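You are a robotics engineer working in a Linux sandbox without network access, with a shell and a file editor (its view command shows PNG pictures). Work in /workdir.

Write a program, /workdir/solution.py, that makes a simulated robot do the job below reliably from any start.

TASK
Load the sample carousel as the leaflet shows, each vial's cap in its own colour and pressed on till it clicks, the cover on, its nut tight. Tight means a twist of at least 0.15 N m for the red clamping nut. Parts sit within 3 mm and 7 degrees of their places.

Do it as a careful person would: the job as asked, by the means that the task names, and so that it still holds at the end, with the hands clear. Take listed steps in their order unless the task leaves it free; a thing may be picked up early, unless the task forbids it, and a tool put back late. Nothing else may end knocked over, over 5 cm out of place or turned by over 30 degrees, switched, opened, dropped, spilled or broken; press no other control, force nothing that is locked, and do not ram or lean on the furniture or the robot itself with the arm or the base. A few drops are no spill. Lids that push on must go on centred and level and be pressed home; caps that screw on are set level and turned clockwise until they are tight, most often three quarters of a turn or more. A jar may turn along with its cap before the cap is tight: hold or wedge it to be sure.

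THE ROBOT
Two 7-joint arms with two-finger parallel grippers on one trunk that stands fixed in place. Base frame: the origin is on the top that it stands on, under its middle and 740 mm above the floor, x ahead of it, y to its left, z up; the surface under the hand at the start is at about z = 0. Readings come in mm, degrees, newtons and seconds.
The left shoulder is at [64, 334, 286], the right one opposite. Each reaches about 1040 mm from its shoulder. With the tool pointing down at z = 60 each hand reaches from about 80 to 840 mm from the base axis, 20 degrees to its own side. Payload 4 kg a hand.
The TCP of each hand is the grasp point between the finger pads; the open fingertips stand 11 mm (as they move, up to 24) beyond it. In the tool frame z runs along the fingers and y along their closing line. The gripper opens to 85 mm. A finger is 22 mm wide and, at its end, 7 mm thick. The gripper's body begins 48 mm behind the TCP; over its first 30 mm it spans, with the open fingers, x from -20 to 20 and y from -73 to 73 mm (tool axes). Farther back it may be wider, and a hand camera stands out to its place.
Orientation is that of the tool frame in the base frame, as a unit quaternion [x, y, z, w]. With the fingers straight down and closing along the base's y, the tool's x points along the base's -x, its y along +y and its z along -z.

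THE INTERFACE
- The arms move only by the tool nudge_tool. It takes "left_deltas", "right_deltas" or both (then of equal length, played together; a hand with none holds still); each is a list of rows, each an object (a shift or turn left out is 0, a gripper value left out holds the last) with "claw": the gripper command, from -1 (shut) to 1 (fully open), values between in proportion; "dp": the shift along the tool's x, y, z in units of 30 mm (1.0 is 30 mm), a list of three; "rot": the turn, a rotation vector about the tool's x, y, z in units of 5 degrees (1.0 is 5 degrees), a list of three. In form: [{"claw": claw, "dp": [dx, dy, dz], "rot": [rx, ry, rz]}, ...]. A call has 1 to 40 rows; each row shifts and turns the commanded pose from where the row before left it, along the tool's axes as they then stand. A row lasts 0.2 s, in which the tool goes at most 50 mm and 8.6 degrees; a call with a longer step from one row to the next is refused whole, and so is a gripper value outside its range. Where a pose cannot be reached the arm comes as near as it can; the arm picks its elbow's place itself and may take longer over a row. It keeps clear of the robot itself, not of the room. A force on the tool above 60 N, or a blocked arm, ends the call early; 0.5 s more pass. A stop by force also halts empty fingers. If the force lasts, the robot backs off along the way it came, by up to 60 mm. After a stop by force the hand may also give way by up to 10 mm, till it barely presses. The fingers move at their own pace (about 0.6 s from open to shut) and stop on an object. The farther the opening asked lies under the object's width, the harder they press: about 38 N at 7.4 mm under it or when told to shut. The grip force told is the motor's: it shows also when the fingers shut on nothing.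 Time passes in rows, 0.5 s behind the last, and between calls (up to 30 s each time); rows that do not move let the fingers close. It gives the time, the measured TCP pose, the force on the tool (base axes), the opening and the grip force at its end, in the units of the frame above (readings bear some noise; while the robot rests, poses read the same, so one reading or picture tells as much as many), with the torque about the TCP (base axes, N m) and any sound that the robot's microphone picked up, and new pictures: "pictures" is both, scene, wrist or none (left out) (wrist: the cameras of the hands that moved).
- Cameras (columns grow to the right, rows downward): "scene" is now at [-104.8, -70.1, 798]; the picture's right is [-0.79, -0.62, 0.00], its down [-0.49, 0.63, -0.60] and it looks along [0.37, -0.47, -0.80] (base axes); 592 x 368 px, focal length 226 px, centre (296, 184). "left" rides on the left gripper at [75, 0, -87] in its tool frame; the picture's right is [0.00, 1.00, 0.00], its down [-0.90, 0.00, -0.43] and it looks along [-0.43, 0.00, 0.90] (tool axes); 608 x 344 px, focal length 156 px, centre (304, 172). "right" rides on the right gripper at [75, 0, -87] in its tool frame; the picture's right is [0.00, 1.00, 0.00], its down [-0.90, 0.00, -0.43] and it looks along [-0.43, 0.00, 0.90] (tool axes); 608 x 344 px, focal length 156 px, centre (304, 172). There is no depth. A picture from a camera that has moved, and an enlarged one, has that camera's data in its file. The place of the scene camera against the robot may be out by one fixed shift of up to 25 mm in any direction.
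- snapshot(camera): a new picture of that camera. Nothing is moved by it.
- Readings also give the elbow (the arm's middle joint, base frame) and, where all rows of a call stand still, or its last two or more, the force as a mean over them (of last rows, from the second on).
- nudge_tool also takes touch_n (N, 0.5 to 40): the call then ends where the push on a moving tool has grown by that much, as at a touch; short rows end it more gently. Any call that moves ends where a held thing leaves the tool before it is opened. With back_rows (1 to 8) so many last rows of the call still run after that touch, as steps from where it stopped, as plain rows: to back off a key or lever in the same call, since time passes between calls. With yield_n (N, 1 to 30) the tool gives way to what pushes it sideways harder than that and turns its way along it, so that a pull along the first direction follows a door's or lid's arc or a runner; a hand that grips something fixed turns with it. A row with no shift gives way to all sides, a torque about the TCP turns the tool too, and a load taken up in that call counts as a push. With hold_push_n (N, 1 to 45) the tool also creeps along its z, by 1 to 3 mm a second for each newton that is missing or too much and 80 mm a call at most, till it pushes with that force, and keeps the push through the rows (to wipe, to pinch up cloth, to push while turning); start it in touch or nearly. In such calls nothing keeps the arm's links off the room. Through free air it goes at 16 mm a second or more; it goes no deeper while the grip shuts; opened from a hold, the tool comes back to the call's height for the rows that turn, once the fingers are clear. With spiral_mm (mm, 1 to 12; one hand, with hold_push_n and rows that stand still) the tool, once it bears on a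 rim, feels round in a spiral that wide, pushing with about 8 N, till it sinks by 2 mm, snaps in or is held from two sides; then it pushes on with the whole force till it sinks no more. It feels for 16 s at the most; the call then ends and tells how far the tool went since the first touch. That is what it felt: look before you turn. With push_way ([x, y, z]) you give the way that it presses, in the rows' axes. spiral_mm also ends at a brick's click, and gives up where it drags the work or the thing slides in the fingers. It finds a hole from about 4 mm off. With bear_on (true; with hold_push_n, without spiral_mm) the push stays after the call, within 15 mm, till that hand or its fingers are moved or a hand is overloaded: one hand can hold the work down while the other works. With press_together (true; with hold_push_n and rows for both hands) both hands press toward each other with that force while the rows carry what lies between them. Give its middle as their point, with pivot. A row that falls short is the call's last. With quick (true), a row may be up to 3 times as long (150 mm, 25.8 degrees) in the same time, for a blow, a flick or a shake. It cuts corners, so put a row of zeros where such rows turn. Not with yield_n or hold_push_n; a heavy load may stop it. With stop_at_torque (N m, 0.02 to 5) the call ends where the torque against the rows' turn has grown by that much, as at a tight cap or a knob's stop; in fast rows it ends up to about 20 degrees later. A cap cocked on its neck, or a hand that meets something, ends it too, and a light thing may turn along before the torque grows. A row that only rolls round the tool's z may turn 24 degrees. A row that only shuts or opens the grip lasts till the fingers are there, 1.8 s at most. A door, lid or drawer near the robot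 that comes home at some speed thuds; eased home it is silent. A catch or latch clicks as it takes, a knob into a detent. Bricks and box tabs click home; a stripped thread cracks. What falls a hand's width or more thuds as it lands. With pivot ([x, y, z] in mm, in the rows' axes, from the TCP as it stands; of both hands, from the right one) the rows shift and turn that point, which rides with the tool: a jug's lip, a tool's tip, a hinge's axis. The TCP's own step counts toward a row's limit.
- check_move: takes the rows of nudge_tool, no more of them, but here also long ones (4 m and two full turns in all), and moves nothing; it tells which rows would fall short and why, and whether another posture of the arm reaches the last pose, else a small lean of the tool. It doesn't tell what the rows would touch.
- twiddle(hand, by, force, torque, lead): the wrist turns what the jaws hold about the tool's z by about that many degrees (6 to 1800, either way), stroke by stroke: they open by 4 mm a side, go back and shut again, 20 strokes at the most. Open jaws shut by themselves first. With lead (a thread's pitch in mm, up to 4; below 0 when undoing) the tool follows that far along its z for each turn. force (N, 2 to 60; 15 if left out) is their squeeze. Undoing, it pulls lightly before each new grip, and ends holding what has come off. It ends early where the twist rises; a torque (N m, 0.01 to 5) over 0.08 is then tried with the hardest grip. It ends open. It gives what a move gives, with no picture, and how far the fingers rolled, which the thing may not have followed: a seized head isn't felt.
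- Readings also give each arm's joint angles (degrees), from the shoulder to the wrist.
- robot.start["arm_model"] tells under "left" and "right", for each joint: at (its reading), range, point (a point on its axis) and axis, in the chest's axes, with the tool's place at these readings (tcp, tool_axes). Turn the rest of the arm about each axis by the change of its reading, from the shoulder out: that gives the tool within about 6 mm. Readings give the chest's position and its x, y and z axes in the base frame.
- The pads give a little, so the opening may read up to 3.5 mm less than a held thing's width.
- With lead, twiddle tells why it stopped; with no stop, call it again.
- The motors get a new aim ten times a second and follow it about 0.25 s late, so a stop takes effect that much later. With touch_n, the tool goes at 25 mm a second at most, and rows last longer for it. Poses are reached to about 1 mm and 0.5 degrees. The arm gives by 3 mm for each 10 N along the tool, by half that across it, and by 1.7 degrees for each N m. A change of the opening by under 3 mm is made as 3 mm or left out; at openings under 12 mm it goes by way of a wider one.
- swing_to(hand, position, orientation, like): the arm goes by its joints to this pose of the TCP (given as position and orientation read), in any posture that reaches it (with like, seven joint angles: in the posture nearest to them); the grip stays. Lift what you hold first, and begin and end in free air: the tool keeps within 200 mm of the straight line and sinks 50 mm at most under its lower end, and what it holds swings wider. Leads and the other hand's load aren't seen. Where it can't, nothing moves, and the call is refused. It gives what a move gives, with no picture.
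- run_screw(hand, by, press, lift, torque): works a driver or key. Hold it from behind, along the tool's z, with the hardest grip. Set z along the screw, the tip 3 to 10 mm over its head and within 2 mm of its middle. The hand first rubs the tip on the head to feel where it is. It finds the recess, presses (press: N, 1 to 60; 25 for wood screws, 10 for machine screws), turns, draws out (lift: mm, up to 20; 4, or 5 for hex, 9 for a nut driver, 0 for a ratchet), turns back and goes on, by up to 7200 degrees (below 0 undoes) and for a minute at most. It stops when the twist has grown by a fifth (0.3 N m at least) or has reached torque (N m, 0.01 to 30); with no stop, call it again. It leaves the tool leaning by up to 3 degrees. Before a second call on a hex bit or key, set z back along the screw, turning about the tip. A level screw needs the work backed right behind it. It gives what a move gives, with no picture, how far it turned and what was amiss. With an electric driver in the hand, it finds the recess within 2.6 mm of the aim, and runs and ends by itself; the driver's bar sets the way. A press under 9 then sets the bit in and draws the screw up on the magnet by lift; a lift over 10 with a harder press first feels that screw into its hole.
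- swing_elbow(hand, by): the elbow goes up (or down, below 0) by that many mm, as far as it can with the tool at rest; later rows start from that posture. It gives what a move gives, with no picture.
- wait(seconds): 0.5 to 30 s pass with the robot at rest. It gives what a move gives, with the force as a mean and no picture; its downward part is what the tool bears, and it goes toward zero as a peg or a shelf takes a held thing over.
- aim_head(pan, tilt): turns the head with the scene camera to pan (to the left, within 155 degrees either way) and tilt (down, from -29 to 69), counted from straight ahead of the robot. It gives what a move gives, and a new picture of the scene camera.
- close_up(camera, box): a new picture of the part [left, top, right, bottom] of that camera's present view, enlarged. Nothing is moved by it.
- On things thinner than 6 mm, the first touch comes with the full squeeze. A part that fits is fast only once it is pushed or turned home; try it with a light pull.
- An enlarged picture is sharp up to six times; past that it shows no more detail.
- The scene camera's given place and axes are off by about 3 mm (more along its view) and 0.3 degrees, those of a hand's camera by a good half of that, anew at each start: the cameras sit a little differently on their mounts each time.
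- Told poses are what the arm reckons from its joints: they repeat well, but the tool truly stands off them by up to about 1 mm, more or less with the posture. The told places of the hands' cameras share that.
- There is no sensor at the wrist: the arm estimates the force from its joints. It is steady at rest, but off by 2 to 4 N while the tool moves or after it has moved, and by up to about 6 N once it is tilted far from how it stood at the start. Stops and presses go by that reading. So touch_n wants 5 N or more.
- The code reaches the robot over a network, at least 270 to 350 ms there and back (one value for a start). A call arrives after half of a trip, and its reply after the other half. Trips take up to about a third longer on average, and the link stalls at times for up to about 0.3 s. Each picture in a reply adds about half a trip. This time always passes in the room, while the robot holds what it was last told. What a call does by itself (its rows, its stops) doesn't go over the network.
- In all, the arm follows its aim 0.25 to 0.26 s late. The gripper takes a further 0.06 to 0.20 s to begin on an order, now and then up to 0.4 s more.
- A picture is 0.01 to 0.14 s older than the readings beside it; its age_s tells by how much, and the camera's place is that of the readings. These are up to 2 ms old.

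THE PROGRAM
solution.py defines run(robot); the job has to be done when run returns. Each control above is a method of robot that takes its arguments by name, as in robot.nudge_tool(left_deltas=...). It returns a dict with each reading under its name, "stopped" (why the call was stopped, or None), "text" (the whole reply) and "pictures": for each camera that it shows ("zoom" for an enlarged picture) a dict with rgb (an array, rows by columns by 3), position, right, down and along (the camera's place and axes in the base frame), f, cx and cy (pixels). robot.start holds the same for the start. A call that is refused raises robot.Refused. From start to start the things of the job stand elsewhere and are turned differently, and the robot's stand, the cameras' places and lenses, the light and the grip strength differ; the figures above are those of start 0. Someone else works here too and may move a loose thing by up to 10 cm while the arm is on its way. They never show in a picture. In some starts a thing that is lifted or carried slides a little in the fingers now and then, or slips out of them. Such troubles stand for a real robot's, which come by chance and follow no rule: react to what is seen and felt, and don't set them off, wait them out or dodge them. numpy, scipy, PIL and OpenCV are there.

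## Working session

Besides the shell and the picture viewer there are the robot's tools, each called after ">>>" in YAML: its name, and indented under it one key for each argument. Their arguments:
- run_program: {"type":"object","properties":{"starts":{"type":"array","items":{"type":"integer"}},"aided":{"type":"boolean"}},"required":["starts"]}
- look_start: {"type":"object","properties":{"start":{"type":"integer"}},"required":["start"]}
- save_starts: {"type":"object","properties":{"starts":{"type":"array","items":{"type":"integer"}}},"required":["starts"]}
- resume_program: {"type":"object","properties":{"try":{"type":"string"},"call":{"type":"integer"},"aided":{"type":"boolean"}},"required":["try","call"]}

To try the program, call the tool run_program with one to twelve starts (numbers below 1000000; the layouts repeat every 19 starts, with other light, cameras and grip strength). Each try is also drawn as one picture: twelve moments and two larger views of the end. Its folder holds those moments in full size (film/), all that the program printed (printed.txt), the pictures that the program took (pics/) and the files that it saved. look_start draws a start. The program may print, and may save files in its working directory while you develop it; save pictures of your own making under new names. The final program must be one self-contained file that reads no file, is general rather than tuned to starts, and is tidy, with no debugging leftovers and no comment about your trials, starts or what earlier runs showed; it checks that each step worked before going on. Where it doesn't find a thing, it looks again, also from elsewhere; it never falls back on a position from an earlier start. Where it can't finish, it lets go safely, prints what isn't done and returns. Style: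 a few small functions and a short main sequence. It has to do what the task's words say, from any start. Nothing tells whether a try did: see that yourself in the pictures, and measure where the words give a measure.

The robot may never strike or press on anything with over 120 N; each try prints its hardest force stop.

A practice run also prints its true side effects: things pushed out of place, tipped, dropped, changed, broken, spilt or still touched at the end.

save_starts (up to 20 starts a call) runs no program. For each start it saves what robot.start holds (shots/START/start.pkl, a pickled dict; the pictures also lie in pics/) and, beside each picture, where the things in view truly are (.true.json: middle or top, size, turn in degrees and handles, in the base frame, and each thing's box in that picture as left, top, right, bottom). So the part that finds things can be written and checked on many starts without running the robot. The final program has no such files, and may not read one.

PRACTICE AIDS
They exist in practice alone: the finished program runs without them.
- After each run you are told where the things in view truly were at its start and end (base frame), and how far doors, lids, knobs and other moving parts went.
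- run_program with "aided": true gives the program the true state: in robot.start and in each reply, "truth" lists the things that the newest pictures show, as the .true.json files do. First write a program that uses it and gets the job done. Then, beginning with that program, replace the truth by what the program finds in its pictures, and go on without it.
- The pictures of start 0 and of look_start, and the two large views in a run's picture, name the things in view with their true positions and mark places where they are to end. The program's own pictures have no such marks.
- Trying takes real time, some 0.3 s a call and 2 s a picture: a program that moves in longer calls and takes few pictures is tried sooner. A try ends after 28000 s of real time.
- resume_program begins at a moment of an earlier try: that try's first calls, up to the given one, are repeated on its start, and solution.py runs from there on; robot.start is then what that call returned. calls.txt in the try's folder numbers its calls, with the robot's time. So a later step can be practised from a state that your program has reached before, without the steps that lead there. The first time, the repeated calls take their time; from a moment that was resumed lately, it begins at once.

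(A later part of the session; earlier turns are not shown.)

```bash
cd /workdir; cat src/c_find.py src/d_room.py src/e_look.py
```

```text
# ---------------------------------------------------------------- finding things

def grid(centre, span, cell):
    x, y = np.mgrid[-span:span:cell, -span:span:cell]
    return np.stack([x + centre[0], y + centre[1], 0.0 * x], -1)


def seeds(views, colour, area, heights, size, count):
    """The places in an area where the views agree best on a patch of this colour, about so many cells wide."""
    layers = []
    for z in heights:
        votes = np.array([likeness(view.sample(area + UP * z), colour) for view in views])
        layers.append(np.nansum(votes, 0) / np.maximum(np.isfinite(votes).sum(0), len(views) / 2))
    near, wide = (ndimage.gaussian_filter(np.array(layers), (0, s, s)) for s in (size / 4, size))
    patch = (near - wide).max(0)
    peaks = np.argwhere((patch == ndimage.maximum_filter(patch, int(size))) & (patch > 0.1))
    peaks = sorted(peaks, key=lambda at: -patch[tuple(at)])[:count]
    return [area[i, j] + UP * heights[(near - wide)[:, i, j].argmax()] for i, j in peaks]


def placed(kind, colour, middle, axis):
    """The thing with the middle of its coloured band at this place."""
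    return Thing(kind, colour, pose(middle, tipping(axis)) @ pose(-UP * np.mean(kind.band)))


def printed_end(vial, views):
    """Above zero if the label has its print toward the vial's mouth, as it should."""
    def unevenness(view, heights):
        side = bearing(apply(np.linalg.inv(vial.pose), view.pose[:3, 3]))
        patch = np.array([arc(VIAL.radius, z, side - 60, side + 60, 0.5) for z in heights])
        return abs(np.diff(view.sample(apply(vial.pose, patch))[..., 2], axis=0)).mean()

    heights = np.arange(22, 33, 0.7)
    return np.nansum([unevenness(view, heights) - unevenness(view, sum(VIAL.band) - heights) for view in views])


def closed_end(lid, views):
    """Above zero if a cap or the nut has its red middle at the top, as it should."""
    votes = []
    for view, (sign, z) in product(views, ((1, lid.kind.height), (-1, 0))):
        sight = apply(np.linalg.inv(lid.pose), view.pose[:3, 3])
        if sign * sight[2] > 0.3 * np.linalg.norm(sight):
            shades = view.sample(apply(lid.pose, ring(UP * z, 2.5))[None])
            votes.append(sign * (np.mean(likeness(shades, "red") * (shades[..., 2] > -1.1)) - 0.4))
    return np.nansum(votes)


def right_way_round(thing, views):
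    if thing.kind is VIAL and thing.pose[2, 2] > 0.98 or (closed_end if thing.kind.solid else printed_end)(thing, views) >= 0:
        return thing
    return fit(replace(thing, pose=thing.pose @ pose(UP * sum(thing.kind.band), (180, 0, 0))), views, FREE, 3)


def plausibility(thing):
    """The score, less something for a thing that would float or sink, and for white, which any edge may pass for."""
    amiss = 0.05 * max(0, -3 - thing.lowest) + 0.03 * max(0, thing.lowest - 26)
    return thing.score - amiss - 0.2 * (thing.colour == "white")


def settled(thing):
    """The thing put flat on the bench, the tray or the rack, if that is how it nearly lies."""
    axis = thing.pose[:3, 2]
    slant = 90 * round(tilt(axis) / 90)
    flat = replace(thing, pose=pose(thing.middle, toward(bearing(axis) + 90) * slant) @ pose(-UP * thing.kind.height / 2))
    gap = min((top - flat.lowest for top in (0, TRAY.floor, TRAY.rack[-1])), key=abs)
    return replace(flat, pose=raised(flat.pose, gap)) if abs(tilt(axis) - slant) < 4.5 and abs(gap) < 3 else thing


def identify(views, kinds, colour, seed):
    """The kind and pose that explain the colour at the seed best: standing if that fits, else any way up."""
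    found = [fit(Thing(kind, colour, pose([*seed[:2], 3])), views, FREE, 7) for kind in kinds]
    if max(map(plausibility, found)) < 0.72:
        middle = np.array([*seed[:2], max(seed[2], 12)])
        found += [fit(placed(kind, colour, middle, axis), views, FREE, 7) for kind in kinds
                  for axis in (UP, *toward(np.arange(0, 180, 30)))]
    found = [fit(thing, views, FREE, 5) for thing in sorted(found, key=plausibility)[-2:]]
    thing = right_way_round(max(found, key=plausibility), views)
    return settled(replace(thing, score=plausibility(thing)))


def part_in(socket, views):
    """The vial that stands in a hole or the cap that lies on a vial, if any."""
    if socket[2, 3] > VIAL.height / 2:
        cap = best_of([Thing(CAP, colour, socket) for colour in set(COLOURS)], views, (3, 3, 3, 12, 12, 12), 4, 0.6)
        return cap if cap and closed_end(cap, views) > 0 else None
    mouth = apply(socket, [ring(14 * UP, radius) for radius in (2, 5, 8)])
    dark = np.nanmean([view.sample(mouth)[..., 2] for view in views]) < -0.55
    colours = set(COLOURS) - {"white"} if dark else set(COLOURS)
    return best_of([Thing(SUNK_VIAL, colour, socket) for colour in colours], views, SEATED, 3, 0.5)


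def find_parts(views, centre, sockets, possible):
    """The vials and caps round the centre, in sockets or at places that are possible, which all the views show."""
    def in_sight(point):
        return np.linalg.norm((point - centre)[:2]) < 100 and all(view.shows(point) for view in views)

    found = [part for socket in sockets if in_sight(socket[:3, 3]) and (part := part_in(socket, views))]
    for colour in dict.fromkeys(COLOURS):
        for seed in seeds(views, colour, grid(centre, 100, 2), range(3, 40, 4), 10, 8):
            new = all(part.score < 0.6 or np.linalg.norm((part.middle - seed)[:2]) > 18 for part in found)
            if new and in_sight(seed) and possible(seed):
                found.append(identify(views, (CAP, VIAL), colour, seed))
    return distinct(part for part in found if part.score > 0.5 and in_sight(part.middle) and possible(part.middle))


def distinct(parts):
    """The parts, the surest first, without those that would fill the place of a surer one."""
    kept = []
    for part in sorted(parts, key=lambda part: -part.score):
        if all(np.linalg.norm(part.middle - other.middle) > 17 for other in kept):
            kept.append(part)
    return kept


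def best_of(guesses, views, slack, reach, least):
    """The guess that fits the views best, if it scores at least so much."""
    things = [fit(guess, views, slack, reach) for guess in guesses]
    return max((thing for thing in things if thing.score >= least), key=lambda thing: thing.score, default=None)


def pointer_bearing(views, middle):
    rims = np.array([ring(middle + UP * z, radius, 180) for radius in (75, 78, 81) for z in (3, 9)])
    red = np.nansum([likeness(view.sample(rims), "red") for view in views], (0, 1))
    return 2.0 * ndimage.gaussian_filter1d(red, 2, mode="wrap").argmax()


def find_carousel(views, prints):
    middles = [middle for middle, size, _ in prints if abs(size - 138).max() < 16]
    guesses = [Thing(CAROUSEL, None, pose(middle, (0, 0, pointer_bearing(views, middle)))) for middle in middles]
    return best_of(guesses, views, LEVEL, 7, 0.3)


def find_tray(views, prints):
    guesses = [Thing(TRAY, None, pose(middle, (0, 0, turn + quarter))) for middle, size, turn in prints
               if abs(size - 186).max() < 20 for quarter in (0, 90, 180, 270)]
    return best_of(guesses, views, LEVEL, 9, 0.3)


def find_cover(views):
    discs = [Thing(DISC, "amber", pose([*seed[:2], 6])) for seed in seeds(views, "amber", AREA, [22], 34, 3)]
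    guesses = [Thing(COVER, None, fit(disc, views, LEVEL, 20).pose) for disc in discs]
    return best_of(guesses, views, (30, 30, 2, 2, 2, 1), 4, 0.3)


def find_nut(views, possible):
    places = filter(possible, seeds(views, "red", AREA, range(8, 30, 4), 7, 12))
    guesses = [Thing(NUT, "red", pose([*place[:2], 5])) for place in places]
    return best_of(guesses, views, (30, 30, 6, 15, 15, 15), 7, 0.3)


# ---------------------------------------------------------------- free room

AREA = grid((480, -520), 520, 4)


def disc(radius):
    return cv2.getStructuringElement(cv2.MORPH_ELLIPSE, (2 * radius + 1,) * 2)


def bench_shade(views):
    """The most common pale green of the views."""
    shades = np.vstack([view.sample(AREA).reshape(-1, 3) for view in views]) + views[0].camera.bench
    shade = np.array([-0.08, -0.08, 5.0])
    for spread in (0.12, 0.08, 0.05):
        shade = np.median(shades[np.linalg.norm((shades - shade) * (1, 1, 0.08), axis=1) < spread], 0)
    return shade


def footprints(views):
    """Masks of the area: where large things hide the bench, and where small ones do."""
    bare = np.nansum([likeness(view.sample(AREA + 5 * UP), "bench") for view in views], 0)
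    taken = cv2.medianBlur(np.uint8(bare < 1.3), 3)
    large = cv2.morphologyEx(taken, cv2.MORPH_OPEN, disc(8))
    return large, cv2.morphologyEx(taken & (1 - cv2.dilate(large, disc(2))), cv2.MORPH_OPEN, disc(1))


def boxes(mask):
    """The middle, size and turn of each patch in a mask."""
    contours = cv2.findContours(mask, cv2.RETR_LIST, cv2.CHAIN_APPROX_NONE)[0]
    found = [cv2.minAreaRect(np.float32(AREA[line[:, 0, 1], line[:, 0, 0], :2])) for line in contours]
    return [(np.array([*middle, 0]), np.add(size, 4), turn) for middle, size, turn in found]


def surroundings(large, known, back):
    """The heights of all else, taken to rise toward the back as steeply as a leaflet stand; -1 off the bench."""
    patches, foreign = ndimage.label(large)[0], large > 0
    for thing, reach in known:
        off = np.linalg.norm(AREA - thing.pose[:3, 3], axis=2)
        foreign &= (patches != patches.flat[off.argmin()]) | (off > reach)
    gaps = ndimage.label(~foreign)[0]
    bench = gaps == np.bincount(gaps[~foreign]).argmax()
    heights = np.float32(np.where(bench, 6 * large, -1))
    for step in range(100, 0, -1):
        heights[~bench & ndimage.shift(bench, step * back[:2], order=0)] = min(20 + 7 * step, 280)
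    heights[np.linalg.norm(AREA - SHOULDER * (1, 1, 0), axis=2) < 60] = 280
    return heights.repeat(4, 0).repeat(4, 1)


class Room:
    """A height map in millimetre cells, grown sideways by several margins."""

    def __init__(self, ground, things):
        heights = ground.copy()
        for thing in things:
            points = thing.points
            np.maximum.at(heights, self.cells(points), points[:, 2])
        self.maps = np.stack([cv2.dilate(heights, disc(margin)) for margin in (1, 2, 3, 5, 8)], -1)

    @staticmethod
    def cells(points):
        return tuple(np.clip(points[:, :2] - AREA[0, 0, :2] + 2, 0, 4 * len(AREA) - 1).astype(int).T)

    def depth(self, points):
        """For each margin, how far the points would have to rise to be clear."""
        return (self.maps[self.cells(points)] - points[:, 2:]).max(0)

    def margin(self, points):
        """How many of the margins the points keep."""
        return int((self.depth(points) < -1.5).sum())


def fingertip(opening):
    return np.interp(opening, (25, 50, 85), (24.5, 21.3, 11))


def hand(opening, gripped=85):
    """Points all over the hand, in the tool frame, with the fingertips as far out as they come on closing."""
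    tip, gap = fingertip(min(opening, gripped)), opening / 2
    finger = [(-11, 11, gap, gap + 7, tip - 8, tip, 2), (-11, 11, gap, gap + 13, tip - 20, tip - 9, 3),
              (-13, 13, gap, gap + 22, -18, tip - 24, 4), (-16, 16, gap, gap + 33, -45, -18, 5)]
    body = [(-24, 24, 0, 76, -80, -43, 8), (50, 110, 0, 50, -125, -75, 12), (-60, 60, 0, 50, -150, -66, 14),
            (-55, 95, 0, 55, -330, -145, 25)]
    points = np.vstack([list(product(*(np.linspace(box[i], box[i + 1], int((box[i + 1] - box[i]) / box[6]) + 2)
                                       for i in (0, 2, 4)))) for box in finger + body])
    return np.vstack([points, points * (1, -1, 1)])


# ---------------------------------------------------------------- looking and travelling

# Where the whole bench is looked at from: radius and bearing from the shoulder, and the hand's turn.
ROUND = [(500, -65, 100), (350, -70, 130), (350, -35, 180), (350, 5, 200), (550, 3, 255), (630, -12, 270),
         (630, -32, 270), (630, -32, 90), (630, -52, 90)]


class Workplace:
    """The arm, and what is known of the things on the bench."""

    def __init__(self, robot):
        self.arm, self.camera = Arm(robot), Camera()
        self.ground = np.zeros((4 * len(AREA),) * 2, np.float32)
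        self.carousel = self.tray = self.held = self.doubt = None
        self.loose, self.loaded = [], []

    def load(self):
        """What is in the carousel so far."""
        return [thing.moved(self.carousel.pose) for thing in self.loaded]

    def room(self, without=None):
        things = [self.carousel, self.tray, *self.loose, *self.load()]
        return Room(self.ground, [thing for thing in things if thing and thing is not without])

    def lost_hold(self):
        return self.arm.opening < 2 * self.held.kind.radius - 4

    def possible(self, point):
        """Whether a loose part may lie at this point."""
        near = min(np.linalg.norm(point - thing.pose[:3, 3]) for thing in (self.tray, self.carousel)) < 430
        taken = any(np.linalg.norm((thing.middle - point)[:2]) < 14 and point[2] < thing.middle[2] + 15
                    for thing in self.load())
        return near and not taken and 0 <= self.ground[Room.cells(point[None])][0] < 10

    def sockets(self):
        """The poses of vials in the holes of the rack and in the carousel's free ones, and of caps on bare vials."""
        places = list(apply(self.tray.pose, TRAY.holes + TRAY.floor * UP))
        for hole in apply(self.carousel.pose, CAROUSEL.holes):
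            count = sum(np.linalg.norm((thing.middle - hole)[:2]) < 5 for thing in self.load())
            places += [hole + z * UP for z in (CAROUSEL.floor, CAROUSEL.capped + 3)[count:count + 1]]
        return [pose(place) for place in places]

    def view(self, points=None):
        view = View(self.arm.picture(points), self.camera)
        KEEP(self, view)  #dev
        return view

    def clear_view(self, points, *hiding):
        """A view of the points with the fingers, what they hold and these things blanked."""
        fingers = np.array([point for point in hand(self.arm.opening) if point[2] > -46])
        bodies = [apply(self.arm.pose, fingers[side * fingers[:, 1] > 0]) for side in (1, -1)]
        if self.held:
            bodies.append(apply(self.arm.pose @ self.held.pose, Kind.surface(self.held.kind)))
        return self.view(points).without(*bodies, *(apply(thing.pose, Kind.surface(thing.kind)) for thing in hiding))

    def travel(self, goal):
        """Takes the hand to the goal, or as low over it as is safe even if a part or the carousel has been moved."""
        def safe_height(tool):
            points = apply(tool, cloud)
            near = self.carousel and np.linalg.norm(points[:, :2] - self.carousel.pose[:2, 3], axis=1) < 110
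            below = (np.where(near, CAROUSEL.tip + 8, 62) - points[:, 2]).max()
            return tool[2, 3] + max(0, below, room.depth(points)[-1] + 10)

        cloud, room = hand(self.arm.opening), self.room()
        if self.held:
            cloud = np.vstack([cloud, self.held.points[::5]])
        path = [self.arm.aim, *between(self.arm.aim, goal, 25, 8)]
        heights = [safe_height(tool) for tool in path]
        path = [raised(tool, z - tool[2, 3]) for tool, z in zip(path, ndimage.maximum_filter1d(heights, 5))]
        lift = [path[:1]] if distance(path[0], self.arm.aim) > 8 else []
        for leg in *lift, [*path[1:], raised(goal, heights[-1] - goal[2, 3])]:
            self.arm.move(*leg)
            if self.arm.reply["stopped"]:
                raise Trouble(f"the arm was stopped on its way: {self.arm.reply['stopped']}")

    def lookouts(self, point):
        """Three poses from which the camera sees the point from different sides, clear of the fingers."""
        room, cloud, options = self.room(), hand(85), []
        for side in range(0, 360, 20):
            for away in (140, 190, 240, 300):
                eye = np.array([*point[:2], 255]) + away * toward(side)
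                tools = [upright(eye, side + turn) @ pose(-CAMERA[:3, 3]) for turn in (100, -100)]
                tools = [tool for tool in tools if within_reach(tool) and room.depth(apply(tool, cloud))[-1] < -15]
                if tools:
                    options.append((toward(side), away, min(tools, key=twist)))
                    break

        def merit(trio):
            spread = min(np.linalg.norm(first[0] - second[0]) for first, second in combinations(trio, 2))
            return spread - sum(away / 600 + twist(tool) / 2000 for _, away, tool in trio)

        tools = sorted((tool for *_, tool in max(combinations(options, 3), key=merit, default=())),
                       key=lambda tool: split(tool)[6])
        return tools[::-1] if tools and split(self.arm.aim)[6] > split(tools[1])[6] else tools

    def look_at(self, point, span):
        """Views of what is round the point, from three sides."""
        views = []
        for tool in self.lookouts(point):
            self.travel(tool)
            views.append(self.view(np.vstack([ring([*point[:2], z], span) for z in (0, 45)])))
        if not views:
            raise Trouble("a thing lies out of sight")
        return views

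    def look_round(self):
        """Views of the whole bench from high up."""
        views = []
        self.travel(raised(self.arm.aim, min(330 - self.arm.aim[2, 3], 80)))
        for radius, angle, turn in ROUND:
            self.travel(upright(SHOULDER + radius * toward(angle) + 44 * UP, angle + turn))
            views.append(self.view())
        return views

    def calibrate(self):
        """Looks at the carousel with the hand turned four ways, which tells how the camera sits."""
        middle, views = self.carousel.pose[:3, 3], []
        for turn in (45, 135, 225, 315):
            self.travel(upright(middle + 170 * UP, bearing(middle - SHOULDER) + turn) @ pose((-40, 0, 0)))
            views.append(self.view(np.vstack([ring(middle + 24 * UP, 92), middle + 104 * UP])))
        for reach in (6, 2):
            self.carousel = fit(self.carousel, views, LEVEL, reach, calibrate=True)
        return self.carousel.score > 0.7

    def explore(self):
        """Finds the carousel, the tray and the cover, and maps what else is on the bench."""
        self.carousel, self.camera.offset = None, pose()
        views = self.look_round()
        self.camera.bench = bench_shade(views)
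        large, small = footprints(views)
        self.carousel, self.tray = find_carousel(views, boxes(large)), find_tray(views, boxes(large))
        first = self.carousel
        if not (self.carousel and self.tray and self.calibrate()):
            raise Trouble("the carousel and the tray were not both found")
        self.tray, cover = fit(self.tray, views, LEVEL, 4), find_cover(views)
        if not cover:
            raise Trouble("the cover was not found")
        self.ground = surroundings(large, [(first, 85), (self.tray, 135), (cover, 175)], self.tray.pose[:3, 1])
        self.loose = [cover]
        self.survey(small)

    def missing(self):
        """The names of the vials and caps that are neither loaded nor found."""
        names = Counter(f"{colour} {kind.name}" for colour in COLOURS for kind in (VIAL, CAP))
        return names - Counter(thing.name for thing in (*self.loaded, *self.loose))

    def examine(self, spot):
        """Looks round a spot for vials and caps, and keeps the surest of each name that are still needed."""
        found = find_parts(self.look_at(spot, 85), spot, self.sockets(), self.possible)
        parts = distinct([*found, *(thing for thing in self.loose if thing.colour in COLOURS)])
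        self.loose = [thing for thing in self.loose if thing.colour not in COLOURS]
        for part in parts:
            if part.name in self.missing():
                self.loose.append(part)
        NOTE("examine", spot, [(part.name, part.middle, tilt(part.pose[:3, 2]), part.score) for part in found])  #dev

    def survey(self, small):
        """Looks over the tray, at the small footprints and round the tray, till no vial or cap is missing."""
        middle = self.tray.pose[:3, 3]
        specks = sorted((place for place, size, _ in boxes(small) if size.max() < 90 and self.possible(place)),
                        key=lambda place: np.linalg.norm(place - middle))
        near = [place for place in specks if np.linalg.norm(place - middle) < 240]
        spots = [self.doubt.middle * (1, 1, 0)] if self.doubt else []
        spots += [*apply(self.tray.pose, [(-48, 48, 0), (48, 48, 0), (48, -48, 0), (-48, -48, 0)]), *near,
                 *ring(middle, 170, 8), *specks[len(near):][:8], self.carousel.pose[:3, 3]]
        done = []
        for spot in spots:
            if self.missing() and all(np.linalg.norm(spot - other) > 62 for other in done):
                done.append(spot)
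                if self.lookouts(spot):
                    self.examine(spot)

    def search(self, kind):
        """Looks over the whole bench again for the carousel, and for things of this kind."""
        views = self.look_round()
        large, small = footprints(views)
        self.carousel = find_carousel(views, boxes(large)) or self.carousel
        self.tray = find_tray(views, boxes(large)) or self.tray
        NOTE("search", kind.name, self.carousel.pose[:2, 3], self.carousel.score, self.tray.pose[:2, 3], self.tray.score)  #dev
        if kind.name in ("vial", "cap"):
            self.loose = [thing for thing in self.loose if thing.colour not in COLOURS]
            self.survey(small)
        elif kind in (COVER, NUT):
            self.inspect(find_cover(views) if kind is COVER else find_nut(views, self.possible))
        self.doubt = None

    def inspect(self, rough):
        """Measures the cover or the nut from near by."""
        if rough:
            self.loose = [thing for thing in self.loose if thing.kind is not rough.kind]
            views = self.look_at(rough.middle, 90 if rough.kind is COVER else 50)
            thing = settled(fit(rough, views, FREE, 9)) if rough.kind is COVER else identify(views, [NUT], "red", rough.middle)
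            NOTE("inspect", thing.name, thing.pose[:3, 3], tilt(thing.pose[:3, 2]), thing.score)  #dev
            if thing.score > 0.5:
                self.loose.append(thing)

    def track_carousel(self):
        """Measures the carousel from where the hand is, and tells whether it is still about where it was."""
        middle = self.carousel.pose[:3, 3]
        view = self.clear_view(np.vstack([ring(middle + 24 * UP, 80), middle + 104 * UP]), *self.load())
        seen = fit(self.carousel, [view], (30, 30, 0.01, 0.01, 0.01, 5), 5)
        NOTE("track", seen.score, seen.pose[:2, 3] - middle[:2], bearing(seen.pose[:, 0]) - bearing(self.carousel.pose[:, 0]))  #dev
        SHOW(view, seen, self.carousel, "track")  #dev
        if seen.score > 0.55:
            self.carousel = seen
        return seen.score > 0.55
```

```bash
cd /workdir; cat src/f_handle.py src/g_job.py; cat dev/hooks.py
```

```text
# ---------------------------------------------------------------- gripping and setting down

# What it is worth to keep none, one or more of the room's margins.
WORTH = (-np.inf, 0.3, 1.4, 2.3, 2.8, 3.0)


def choose(work, room, options):
    """Of the (cost, tool pose, hand points, ...) options the one in reach that keeps most room for its cost."""
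    rated = []
    for option in sorted(options, key=lambda option: option[0]):
        cost, tool, cloud, *_ = option
        if len(rated) >= 12 and WORTH[-1] - cost < rated[11][0]:
            break
        if within_reach(tool) and within_reach(raised(tool, 70)) and (margin := room.margin(apply(tool, cloud))):
            rated = sorted([*rated, (WORTH[margin] - cost - twist(tool) / 500, option)], key=lambda entry: -entry[0])
    for worth, option in rated[:12]:
        if work.arm.can_reach(raised(option[1], 70), option[1]):
            NOTE("choose", worth, option[0], room.margin(apply(option[1], option[2])), split(option[1]))  #dev
            return option
    return None


def grasps(part):
    """The ways to grip a part, as (cost, tool pose, hand points, opening)."""
    kind, axis = part.kind, part.pose[:3, 2]
    width, tip = 2 * kind.radius, fingertip(2 * kind.radius)
    clouds = {opening: hand(opening, width) for opening in (width + 10, width + 5.5)}
    middle = pose(part.pose[:3, 3], tipping(axis)) @ pose(UP * np.mean(kind.grip), (0, 0, bearing(axis)))
    line = UP * (np.arange(*kind.grip, 0.5) - np.mean(kind.grip))[:, None]
    for turn, pitch in product(range(0, 360, 15), range(-180, 180, 6)):
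        frame = spin(turn) @ pose(turn=(0, pitch, 0)) @ DOWNWARD
        lean, skew = tilt(-(middle @ frame)[:3, 2]), abs((middle @ frame)[2, 1])
        if lean > 50 or skew > 0.5:
            continue
        for past, side in product((6, 4.5, 3, 1.5, 0, -1.5), (0, -5, 5)):
            grasp = frame @ pose((side, 0, past - tip))
            touching = apply(np.linalg.inv(grasp), line)
            length = 0.5 * ((abs(touching[:, 0]) < 10) & (touching[:, 2] < tip)).sum()
            on_disc = kind is COVER and apply(grasp, [(-11, 0, tip), (11, 0, tip)])[:, 2].min() < -7.5
            if length >= 4 and not on_disc:
                cost = abs(pitch) / 17 + (lean / 45) ** 2 + 2 * skew + abs(side) / 20 + 4 * max(0, 1 - length / 13) ** 1.5
                for opening, cloud in clouds.items():
                    yield cost + (width + 10 - opening) / 5, middle @ grasp, cloud, opening


def pitch_of(held):
    """By how much the held thing's axis is turned from the fingers' own, about their closing line."""
    return np.degrees(np.arctan2(held.pose[0, 2], -held.pose[2, 2]))


def holding(held, place, yaw, slant=0):
    """The tool pose at this yaw that has the held thing resting on the place, at this slant from upright."""
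    tool = upright((0, 0, 0), yaw) @ pose(turn=(0, pitch_of(held) - np.copysign(slant, pitch_of(held)), 0))
    thing = held.moved(tool)
    return pose(place - np.array([*thing.middle[:2], thing.lowest])) @ tool


def letting_go(kind):
    """Points all over the hand as it lets go of a thing of this kind."""
    return hand(2 * kind.radius + 7, 2 * kind.radius)


def candidates(work, kind, colour):
    """The loose things of this kind and colour: first any on the carousel, then the upright and sure ones."""
    name = Thing(kind, colour, None).name

    def rank(thing):
        return distance(thing.pose, work.carousel.pose) > 85, tilt(thing.pose[:3, 2]) / 200 - thing.score

    return sorted((thing for thing in work.loose if thing.name == name), key=rank)


def plan_pick(work, kind, colour):
    """A thing of this kind and colour, with the tool pose and the opening to grip it."""
    for again in (False, True):
        if again:
            work.search(kind)
        for part in candidates(work, kind, colour):
            if option := choose(work, work.room(without=part), grasps(part)):
                return part, option[1], option[3]
    why = "cannot be gripped where it lies" if candidates(work, kind, colour) else "was not found"
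    raise Trouble(f"the {Thing(kind, colour, None).name} {why}")


def pick(work, kind, colour):
    """Takes up a thing of this kind and colour, after a last look that it is still there."""
    arm = work.arm
    part, tool, opening = plan_pick(work, kind, colour)
    arm.grip(opening)
    work.travel(tool)
    work.loose.remove(part)
    work.doubt = part
    view = work.clear_view(np.vstack([ring(part.middle + z * UP, part.kind.radius + 22) for z in (-15, 15)]))
    seen = fit(part, [view], SHIFTED, 4)
    NOTE("hover", part.name, part.middle, tilt(part.pose[:3, 2]), seen.score, seen.middle - part.middle)  #dev
    SHOW(view, seen, part, "hover")  #dev
    if seen.score < 0.3 or distance(seen.pose, part.pose) > 4:
        raise Trouble(f"the {part.name} is not where it was")
    tool = pose(seen.middle - part.middle) @ tool
    arm.move(pose(16 * (UP - tool[2, 1] * tool[:3, 1])) @ tool, tool, touch_n=8)
    if distance(arm.pose, tool) > 2.5:
        raise Trouble(f"the fingers met something on their way to the {part.name}")
    arm.grip(0)
    NOTE("gripped", arm.opening, arm.reply["right_finger_force"], arm.pose[:3, 3] - tool[:3, 3])  #dev
    if abs(arm.opening - 2 * kind.radius + 0.5) > 2.5:
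        raise Trouble(f"the {part.name} is not rightly between the fingers")
    held = seen.moved(np.linalg.inv(arm.pose))
    squared = pose(held.middle * (1, 0, 1), (0, 180 - pitch_of(held), 0)) @ pose(-UP * kind.height / 2)
    work.held, work.doubt = replace(held, kind=kind, pose=squared), None
    arm.move(raised(arm.aim, 25), step=10)
    look_in_hand(work)


def look_in_hand(work):
    """Measures how the thing sits between the fingers."""
    arm, held = work.arm, work.held
    if work.lost_hold():
        raise Trouble(f"the {held.name} has slipped out of the fingers")
    view = work.view(apply(arm.pose, held.points[::7] + (held.points[::7] - held.middle) / 2))
    view.told = np.linalg.inv(arm.pose) @ view.told
    seen = fit(held, [view], GRIPPED, 3)
    if seen.score < 0.6:
        slides = [pose(held.middle + (0, 0, z), (0, turn, 0)) @ pose(-held.middle)
                  for z, turn in product((-16, -8, 0, 8), (-25, 0, 25))]
        seen = best_of(map(held.moved, slides), [view], (8, 0.1, 4, 0.1, 20, 0.1), 6, seen.score + 0.2) or seen
    NOTE("in hand", held.name, seen.score, seen.middle, seen.middle - held.middle, pitch_of(seen))  #dev
    SHOW(view, seen, held, "hand")  #dev
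    if seen.score < 0.3:
        raise Trouble(f"the {held.name} is not seen in the hand")
    work.held = seen


def release(work):
    """Opens the fingers, takes them up, and returns the thing as it was left."""
    arm, thing = work.arm, work.held.moved(work.arm.pose)
    arm.grip(2 * thing.kind.radius + 7)
    work.held = None
    arm.rise(32)
    return thing


def set_down(work):
    """Puts the held thing on a free spot: upright if the wrist can lean that far, else a quarter turn nearer to it."""
    held, room, here = work.held, work.room(), work.arm.pose[:3, 3]
    slant = 0 if abs(pitch_of(held)) < 62 else 90 if abs(pitch_of(held)) < 150 else 180
    cloud, options = letting_go(held.kind), []
    gap = max(0, 2.5 - apply(holding(held, 0 * UP, 0, slant), cloud)[:, 2].min())
    free = ndimage.distance_transform_edt(room.maps[::4, ::4, 0] == 0) * 4
    spots = AREA[::6, ::6][(free > 40 + held.kind.radius * (5 if held.kind is COVER else 1))[::6, ::6]]
    spots = [spot for spot in spots if 300 < np.linalg.norm((spot - SHOULDER)[:2]) < 620]
    for spot in sorted(spots, key=lambda spot: np.linalg.norm(spot - here))[:60]:
        for yaw in range(0, 360, 20):
            tool = holding(held, spot + gap * UP, yaw, slant)
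            lying = held.moved(tool)
            leaning = (abs(pitch_of(held)) - 46) * np.cross(UP, lying.pose[:3, 2])
            after = pose(lying.middle + 12 * UP, leaning) @ pose(-lying.middle) @ tool
            awkward = slant == 90 and not (within_reach(after) and room.margin(apply(after, cloud)) == 5)
            options.append((np.linalg.norm(spot - here) / 300 + 5 * awkward, tool, cloud))
    option = choose(work, room, options)
    if not option:
        raise Trouble(f"there is no free spot for the {held.name}")
    work.travel(option[1])
    work.arm.move(raised(option[1], -30), touch_n=5)
    NOTE("set down", slant, gap, work.arm.reply["stopped"], work.arm.pose[:3, 3] - option[1][:3, 3])  #dev
    thing = release(work)
    work.loose.append(settled(replace(thing, pose=raised(thing.pose, -thing.lowest))))


def plan_place(work, seat):
    """The hand's yaw for putting the held thing on its seat, a point in the carousel's frame, if there is one."""
    if abs(pitch_of(work.held)) > 52:
        return None
    place, middle, cloud = apply(work.carousel.pose, seat), work.carousel.pose[:3, 3], letting_go(work.held.kind)
    tools = {yaw: holding(work.held, place, yaw) for yaw in range(0, 360, 6)}
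    option = choose(work, work.room(), [(np.linalg.norm((apply(tool, CAMERA[:3, 3]) - middle)[:2]) / 100, tool, cloud, yaw)
                                        for yaw, tool in tools.items()])
    return option and option[3]


def fetch(work, kind, colour, seat):
    """Brings a thing over its seat and returns the hand's yaw; sets it down and grips anew as often as that takes."""
    for _ in range(6):
        if not work.held:
            pick(work, kind, colour)
        yaw = plan_place(work, seat)
        if yaw is None:
            set_down(work)
            continue
        work.travel(holding(work.held, apply(work.carousel.pose, seat), yaw))
        if work.track_carousel():
            return yaw
        work.search(CAROUSEL)
    raise Trouble(f"the {Thing(kind, colour, None).name} could not be brought to its place")


def let_go(work):
    """After a step that failed: gets the hand clear and empty."""
    arm = work.arm
    arm.aim = arm.pose
    if work.held and work.lost_hold():
        work.doubt, work.held = work.held.moved(arm.pose), None
    if work.held:
        set_down(work)
    else:
        arm.grip(max(arm.opening + 6, 30) if arm.reply["right_finger_force"] > 5 else arm.opening)
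        arm.rise(30)


# ---------------------------------------------------------------- the steps of the job

# By how much a thing's aim is shifted, try after try, as long as it meets a rim.
NUDGES = np.vstack([np.zeros((2, 3)), 0.9 * toward(np.arange(5) * 144), 1.6 * toward(np.arange(7) * 154)])


def put_on(work, kind, colour, seat, entry, deep_enough, measure):
    """Fetches a thing and lowers it onto its seat; measure tells from near by where that is.

    The thing's underside meets the hole or the pin at the height of entry, and is in once it is deep enough.
    """
    arm, yaw = work.arm, None
    for nudge in NUDGES:
        yaw = fetch(work, kind, colour, seat) if yaw is None else yaw
        planned = holding(work.held, apply(work.carousel.pose, seat), yaw)
        arm.move(raised(planned, entry + 10 - seat[2]), step=20, touch_n=6)
        look_in_hand(work)
        tool = holding(work.held, measure(work, seat) + nudge, yaw)
        NUDGE(tool)  #dev
        if distance(tool, planned) > 5:
            yaw = None
            continue
        arm.approach(tool, entry + 5.5 - seat[2], entry + 3 - seat[2])
        NOTE("  above", arm.pose[:2, 3] - tool[:2, 3])  #dev
        arm.rise(tool[2, 3] - arm.aim[2, 3] - 6, step=3, touch_n=6)
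        NOTE("lower", kind.name, bool(arm.reply["stopped"]), arm.pose[:3, 3] - tool[:3, 3], work.held.moved(arm.pose).lowest, arm.heard)  #dev
        if kind is CAP:
            look_in_hand(work)
        if work.lost_hold():
            raise Trouble(f"the {work.held.name} has slipped out of the fingers")
        thing = work.held.moved(arm.pose)
        if thing.lowest < deep_enough and tilt(thing.pose[:3, 2]) < 6:
            return
        arm.rise(8)
    raise Trouble(f"the {work.held.name} does not go into its place")


def by_carousel(work, seat):
    """Where a point of the carousel is, by a new look."""
    if not work.track_carousel():
        raise Trouble("the carousel is not where it was")
    return apply(work.carousel.pose, seat)


def by_vial(work, seat):
    """Where a cap's seat is, by a new look at the vial under it."""
    below = min(work.loaded, key=lambda thing: np.linalg.norm(thing.middle - seat))
    vial = seen_in_place(work, SUNK_VIAL, below.colour, below.pose[:3, 3], (0.7, 0.7, 0.01, 0.01, 0.01, 0.01))
    return vial.pose[:3, 3] + seat - below.pose[:3, 3] if vial.score > 0.4 else by_carousel(work, seat)


def seen_in_place(work, kind, colour, seat, slack):
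    """The thing as a new look shows it at its seat."""
    expected = Thing(kind, colour, pose(apply(work.carousel.pose, seat)))
    view = work.clear_view(np.vstack([ring(expected.middle + z * UP, kind.radius + 15) for z in (-20, 20)]))
    seen = fit(expected, [view], slack, 3)
    NOTE("in place", seen.name, seen.score, (np.linalg.inv(work.carousel.pose) @ seen.pose)[:3, 3] - seat, tilt(seen.pose[:3, 2]))  #dev
    SHOW(view, seen, expected, "place")  #dev
    return seen


def accept(work, kind, colour, seat):
    work.loaded.append(Thing(kind, colour, pose(seat)))
    work.doubt = None


def load_vial(work, number):
    seat, colour = CAROUSEL.holes[number] + CAROUSEL.floor * UP, COLOURS[number]
    put_on(work, VIAL, colour, seat, CAROUSEL.top, 16, by_carousel)
    work.doubt = release(work)
    by_carousel(work, seat)
    if seen_in_place(work, SUNK_VIAL, colour, seat, SEATED).score < 0.25:
        raise Trouble(f"the {colour} vial does not stand in its hole")
    accept(work, VIAL, colour, seat)


def press_cap(work, cap):
    """Presses a cap home with the shut fingertips."""
    arm = work.arm
    top = upright([*cap.middle[:2], CAROUSEL.capped + CAP.height + fingertip(0)], split(arm.aim)[6])
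    arm.move(raised(top, 25))
    arm.grip(0)
    arm.approach(top, 10, 7)
    arm.rise(-10, step=3, touch_n=6)
    arm.play([{}] * 8, hold_push_n=30)
    NOTE("press again", arm.reply["stopped"], arm.heard, arm.pose[:3, 3] - top[:3, 3], arm.reply["right_force"])  #dev
    arm.rise(42)
    arm.grip(40)


def cap_vial(work, number):
    arm, colour = work.arm, COLOURS[number]
    seat = CAROUSEL.holes[number] + CAROUSEL.capped * UP
    arm.heard = ""
    put_on(work, CAP, colour, seat, CAROUSEL.floor + VIAL.height, 49.5, by_vial)
    if "snap" not in arm.heard:
        arm.rise(-14, step=3)
        NOTE("press", arm.reply["stopped"], arm.heard, work.held.moved(arm.pose).lowest, arm.reply["right_force"])  #dev
        arm.rise(7)
    work.doubt = release(work)
    cap = seen_in_place(work, CAP, colour, seat, (1, 1, 3, 3, 3, 3))
    if "snap" not in arm.heard and cap.score > 0.5 and tilt(cap.pose[:3, 2]) < 6:
        press_cap(work, cap)
        cap = seen_in_place(work, CAP, colour, seat, (1, 1, 3, 3, 3, 3))
    if "snap" not in arm.heard or cap.score < 0.3:
        raise Trouble(f"the {colour} cap has not clicked home")
    accept(work, CAP, colour, seat)


def fit_cover(work):
    seat = CAROUSEL.covered * UP
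    for cover in candidates(work, COVER, None):
        work.inspect(cover)
    put_on(work, COVER, None, seat, 88, 56, by_carousel)
    work.doubt = release(work)
    by_carousel(work, seat)
    if seen_in_place(work, COVER, None, seat, SEATED).score < 0.4:
        raise Trouble("the cover does not sit on the post")
    accept(work, COVER, None, seat)


def start_nut(work):
    seat = (CAROUSEL.tip - 2) * UP
    put_on(work, NUT, "red", seat, CAROUSEL.tip, CAROUSEL.tip + 2, by_carousel)
    work.doubt = release(work)
    if seen_in_place(work, NUT, "red", seat, (1, 1, 3, 3, 3, 3)).score < 0.4:
        raise Trouble("the nut does not sit on the pin")
    work.doubt = None


def look_at_nut(work):
    """Opens the fingers, goes over the nut with the wrist wound back, and returns the nut as seen from there."""
    middle = work.carousel.pose[:3, 3]
    work.arm.grip(46)
    work.arm.rise(max(0, 147 - work.arm.aim[2, 3]))
    work.arm.move(upright(middle + 147 * UP, bearing(middle - SHOULDER) + 300))
    by_carousel(work, 0 * UP)
    nut = seen_in_place(work, NUT, "red", CAROUSEL.clamped * UP, (0.7, 0.7, 6, 1, 1, 1))
    if nut.score < 0.5:
        raise Trouble("the nut is not on the pin")
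    return nut


def turn_nut(work):
    """Turns the nut by one stroke, pressing it so that the carousel stays put, and tells whether it has got tight."""
    arm, twists = work.arm, []
    grip = work.carousel.pose[:3, 3] + (CAROUSEL.clamped + 1 + fingertip(31)) * UP
    arm.approach(upright(grip, split(arm.aim)[6]), 6, 2, 0)
    arm.grip(0)
    if abs(arm.opening - 2 * NUT.radius) > 2:
        raise Trouble("the nut is not rightly between the fingers")
    start = split(arm.pose)[6]  #dev
    arm.play([{}] * 3 + [{"rot": [0, 0, 2]}] * 24, hold_push_n=11, stop_at_torque=0.25)
    NOTE("stroke", start - split(arm.pose)[6], bool(arm.reply["stopped"]), arm.pose[:3, 3] - grip)  #dev
    for _ in range(10 if arm.reply["stopped"] else 0):
        arm.play([{"rot": [0, 0, 0.5]}], hold_push_n=11)
        twists.append(arm.reply["right_ft_torque"][2])
    NOTE("   feel", twists, np.mean(twists or [0]), arm.pose[2, 3] - grip[2])  #dev
    arm.rise(3)
    return np.mean(twists or [0]) > 0.2


def tighten_nut(work):
    look_at_nut(work)
    for _ in range(16):
        tight = turn_nut(work)
        if look_at_nut(work).lowest < CAROUSEL.clamped + 2.5 and tight:
            return
    raise Trouble("the nut does not get tight")


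def attempt(work, step, *arguments):
    """Does a step and tells whether it worked; where it fails, clears the hand, looks again and tries anew."""
    for again in range(5):
        CHECK(work, step, arguments)  #dev
        try:
            if again:
                let_go(work)
            if work.doubt:
                work.search(work.doubt.kind)
            step(work, *arguments)
            return True
        except (Trouble, work.arm.robot.Refused) as trouble:
            print(f"Trouble: {trouble}.")
            NOTE("TROUBLE", trouble)  #dev
    return False


def run(robot):
    holes = list(enumerate(COLOURS))
    steps = [("finding the parts", Workplace.explore),
             *((f"{colour} vial into hole {i + 1}", load_vial, i) for i, colour in holes),
             *((f"{colour} cap onto vial {i + 1}", cap_vial, i) for i, colour in holes),
             ("cover onto the post", fit_cover), ("nut onto the pin", start_nut), ("nut tight", tighten_nut)]
    robot = WRAP(robot)  #dev
    robot.nudge_tool(left_deltas=[{"dp": [0, 1, -0.3]}] * 5)
    work = Workplace(robot)
    START(work, steps)  #dev
    while steps and attempt(work, *steps[0][1:]):
        steps.pop(0)
    if steps:
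        print("Not done:", "; ".join(step[0] for step in steps))
        with suppress(Trouble, robot.Refused):
            let_go(work)
    work.arm.rise(100, step=30)
    END(work)  #dev


import time as _time, pickle as _pickle
np.set_printoptions(suppress=True, precision=2, linewidth=250)
_S = {}
def _f(x):
    if isinstance(x, (float, np.floating)): return f'{x:.2f}'
    if isinstance(x, np.ndarray): return '(' + ' '.join(f'{v:.1f}' for v in x.ravel()) + ')'
    if isinstance(x, (list, tuple)): return '[' + ' '.join(map(_f, x)) + ']'
    return str(x)
def NOTE(*a):
    w = _S.get('work'); print(f"{w.arm.reply['time_s']:.0f}s c{_S.get('calls', 0)}" if w else '', *map(_f, a), file=open('log.txt', 'a'))
def WRAP(robot):
    class Proxy:
        start, Refused = robot.start, robot.Refused
        def __getattr__(self, name):
            def call(**k):
                if 'left_deltas' in k and _S.get('resume'): return
                _S['calls'] = _S.get('calls', 0) + 1; r = getattr(robot, name)(**k)
                if name == 'nudge_tool':
                    j = r['right_joint angles']; odd = [k for k in r if 'reach' in k]
                    if abs(j[2]) > 100 or j[1] < 0 or odd or r.get('heard') not in (None, 'snap') or r['stopped'] and 'as was asked' not in r['stopped']: NOTE('   arm', np.array(j), odd, r.get('heard'), str(r['stopped'])[:110])
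                if 'truth' in r: _S['truth'] = r['truth']
                if name == 'close_up': _S['rgb'] = r['pictures']['zoom']['rgb']
                if name == 'snapshot': _S['rgb'] = r['pictures'][k['camera']]['rgb']
                return r
            return call
    return Proxy()
def START(work, steps):
    _S['work'] = work; _S['steps'] = steps
    if _S.get('resume'): RESUME(work, steps)
def KEEP(work, view):
    view.rgb = _S['rgb']
def SHOW(view, thing, prior=None, what=None):
    im = view.rgb.copy(); im[np.isnan(view.shades[..., 0])] //= 2
    for l in thing.kind.outline(apply(np.linalg.inv(thing.pose), view.pose[:3, 3])):
        for u, w in view.pixels(apply(thing.pose, l)):
            if abs(u) < 1e4 and abs(w) < 1e4: cv2.circle(im, (int(u + .5), int(w + .5)), 1, (255, 0, 255), -1)
    cv2.putText(im, f"c{_S['calls']} {thing.name} {thing.score:.2f}", (4, 16), 0, .55, (255, 255, 0), 1)
    cv2.imwrite(f"fit{_S['calls']:04d}.jpg", im[..., ::-1])
    _pickle.dump(dict(jpg=cv2.imencode('.png', view.rgb)[1], f=view.f, centre=view.centre, told=view.told, offset=view.camera.offset, bench=view.camera.bench, mask=np.packbits(np.isnan(view.shades[..., 0])), seen=_dump(thing), prior=_dump(prior), what=what), open(f"fit{_S['calls']:04d}.pkl", 'wb'))

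def NUDGE(tool):
    if 'nudge' in _S: _S['nudge'](tool)
_KINDS = lambda: {k: v for k, v in globals().items() if isinstance(v, (Kind, Carousel, Tray))}
def _dump(t): return t and ([k for k, v in _KINDS().items() if v is t.kind][0], t.colour, t.pose, t.score)
def _load(d): return d and Thing(_KINDS()[d[0]], *d[1:])
def CHECK(work, step, arguments):
    NOTE('=====', step.__name__, *arguments)
    _pickle.dump(dict(offset=work.camera.offset, bench=work.camera.bench, ground=work.ground[::4, ::4], carousel=_dump(work.carousel), tray=_dump(work.tray), held=_dump(work.held), doubt=_dump(work.doubt),
        loose=list(map(_dump, work.loose)), loaded=list(map(_dump, work.loaded)), left=len(_S['steps']), calls=_S.get('calls', 1)), open(f"state{_S.get('calls', 1):04d}.pkl", 'wb'))
def RESUME(work, steps):
    d = _pickle.load(open(_S['resume'], 'rb')); _S['calls'] = d['calls']
    work.camera.offset, work.camera.bench, work.ground = d['offset'], d['bench'], d['ground'].repeat(4, 0).repeat(4, 1)
    for k in ('carousel', 'tray', 'held', 'doubt'): setattr(work, k, _load(d[k]))
    work.loose, work.loaded = list(map(_load, d['loose'])), list(map(_load, d['loaded']))
    del steps[:len(steps) - d['left']]
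    if 'only' in _S: del steps[_S['only']:]
def END(work):
    NOTE('END')
```

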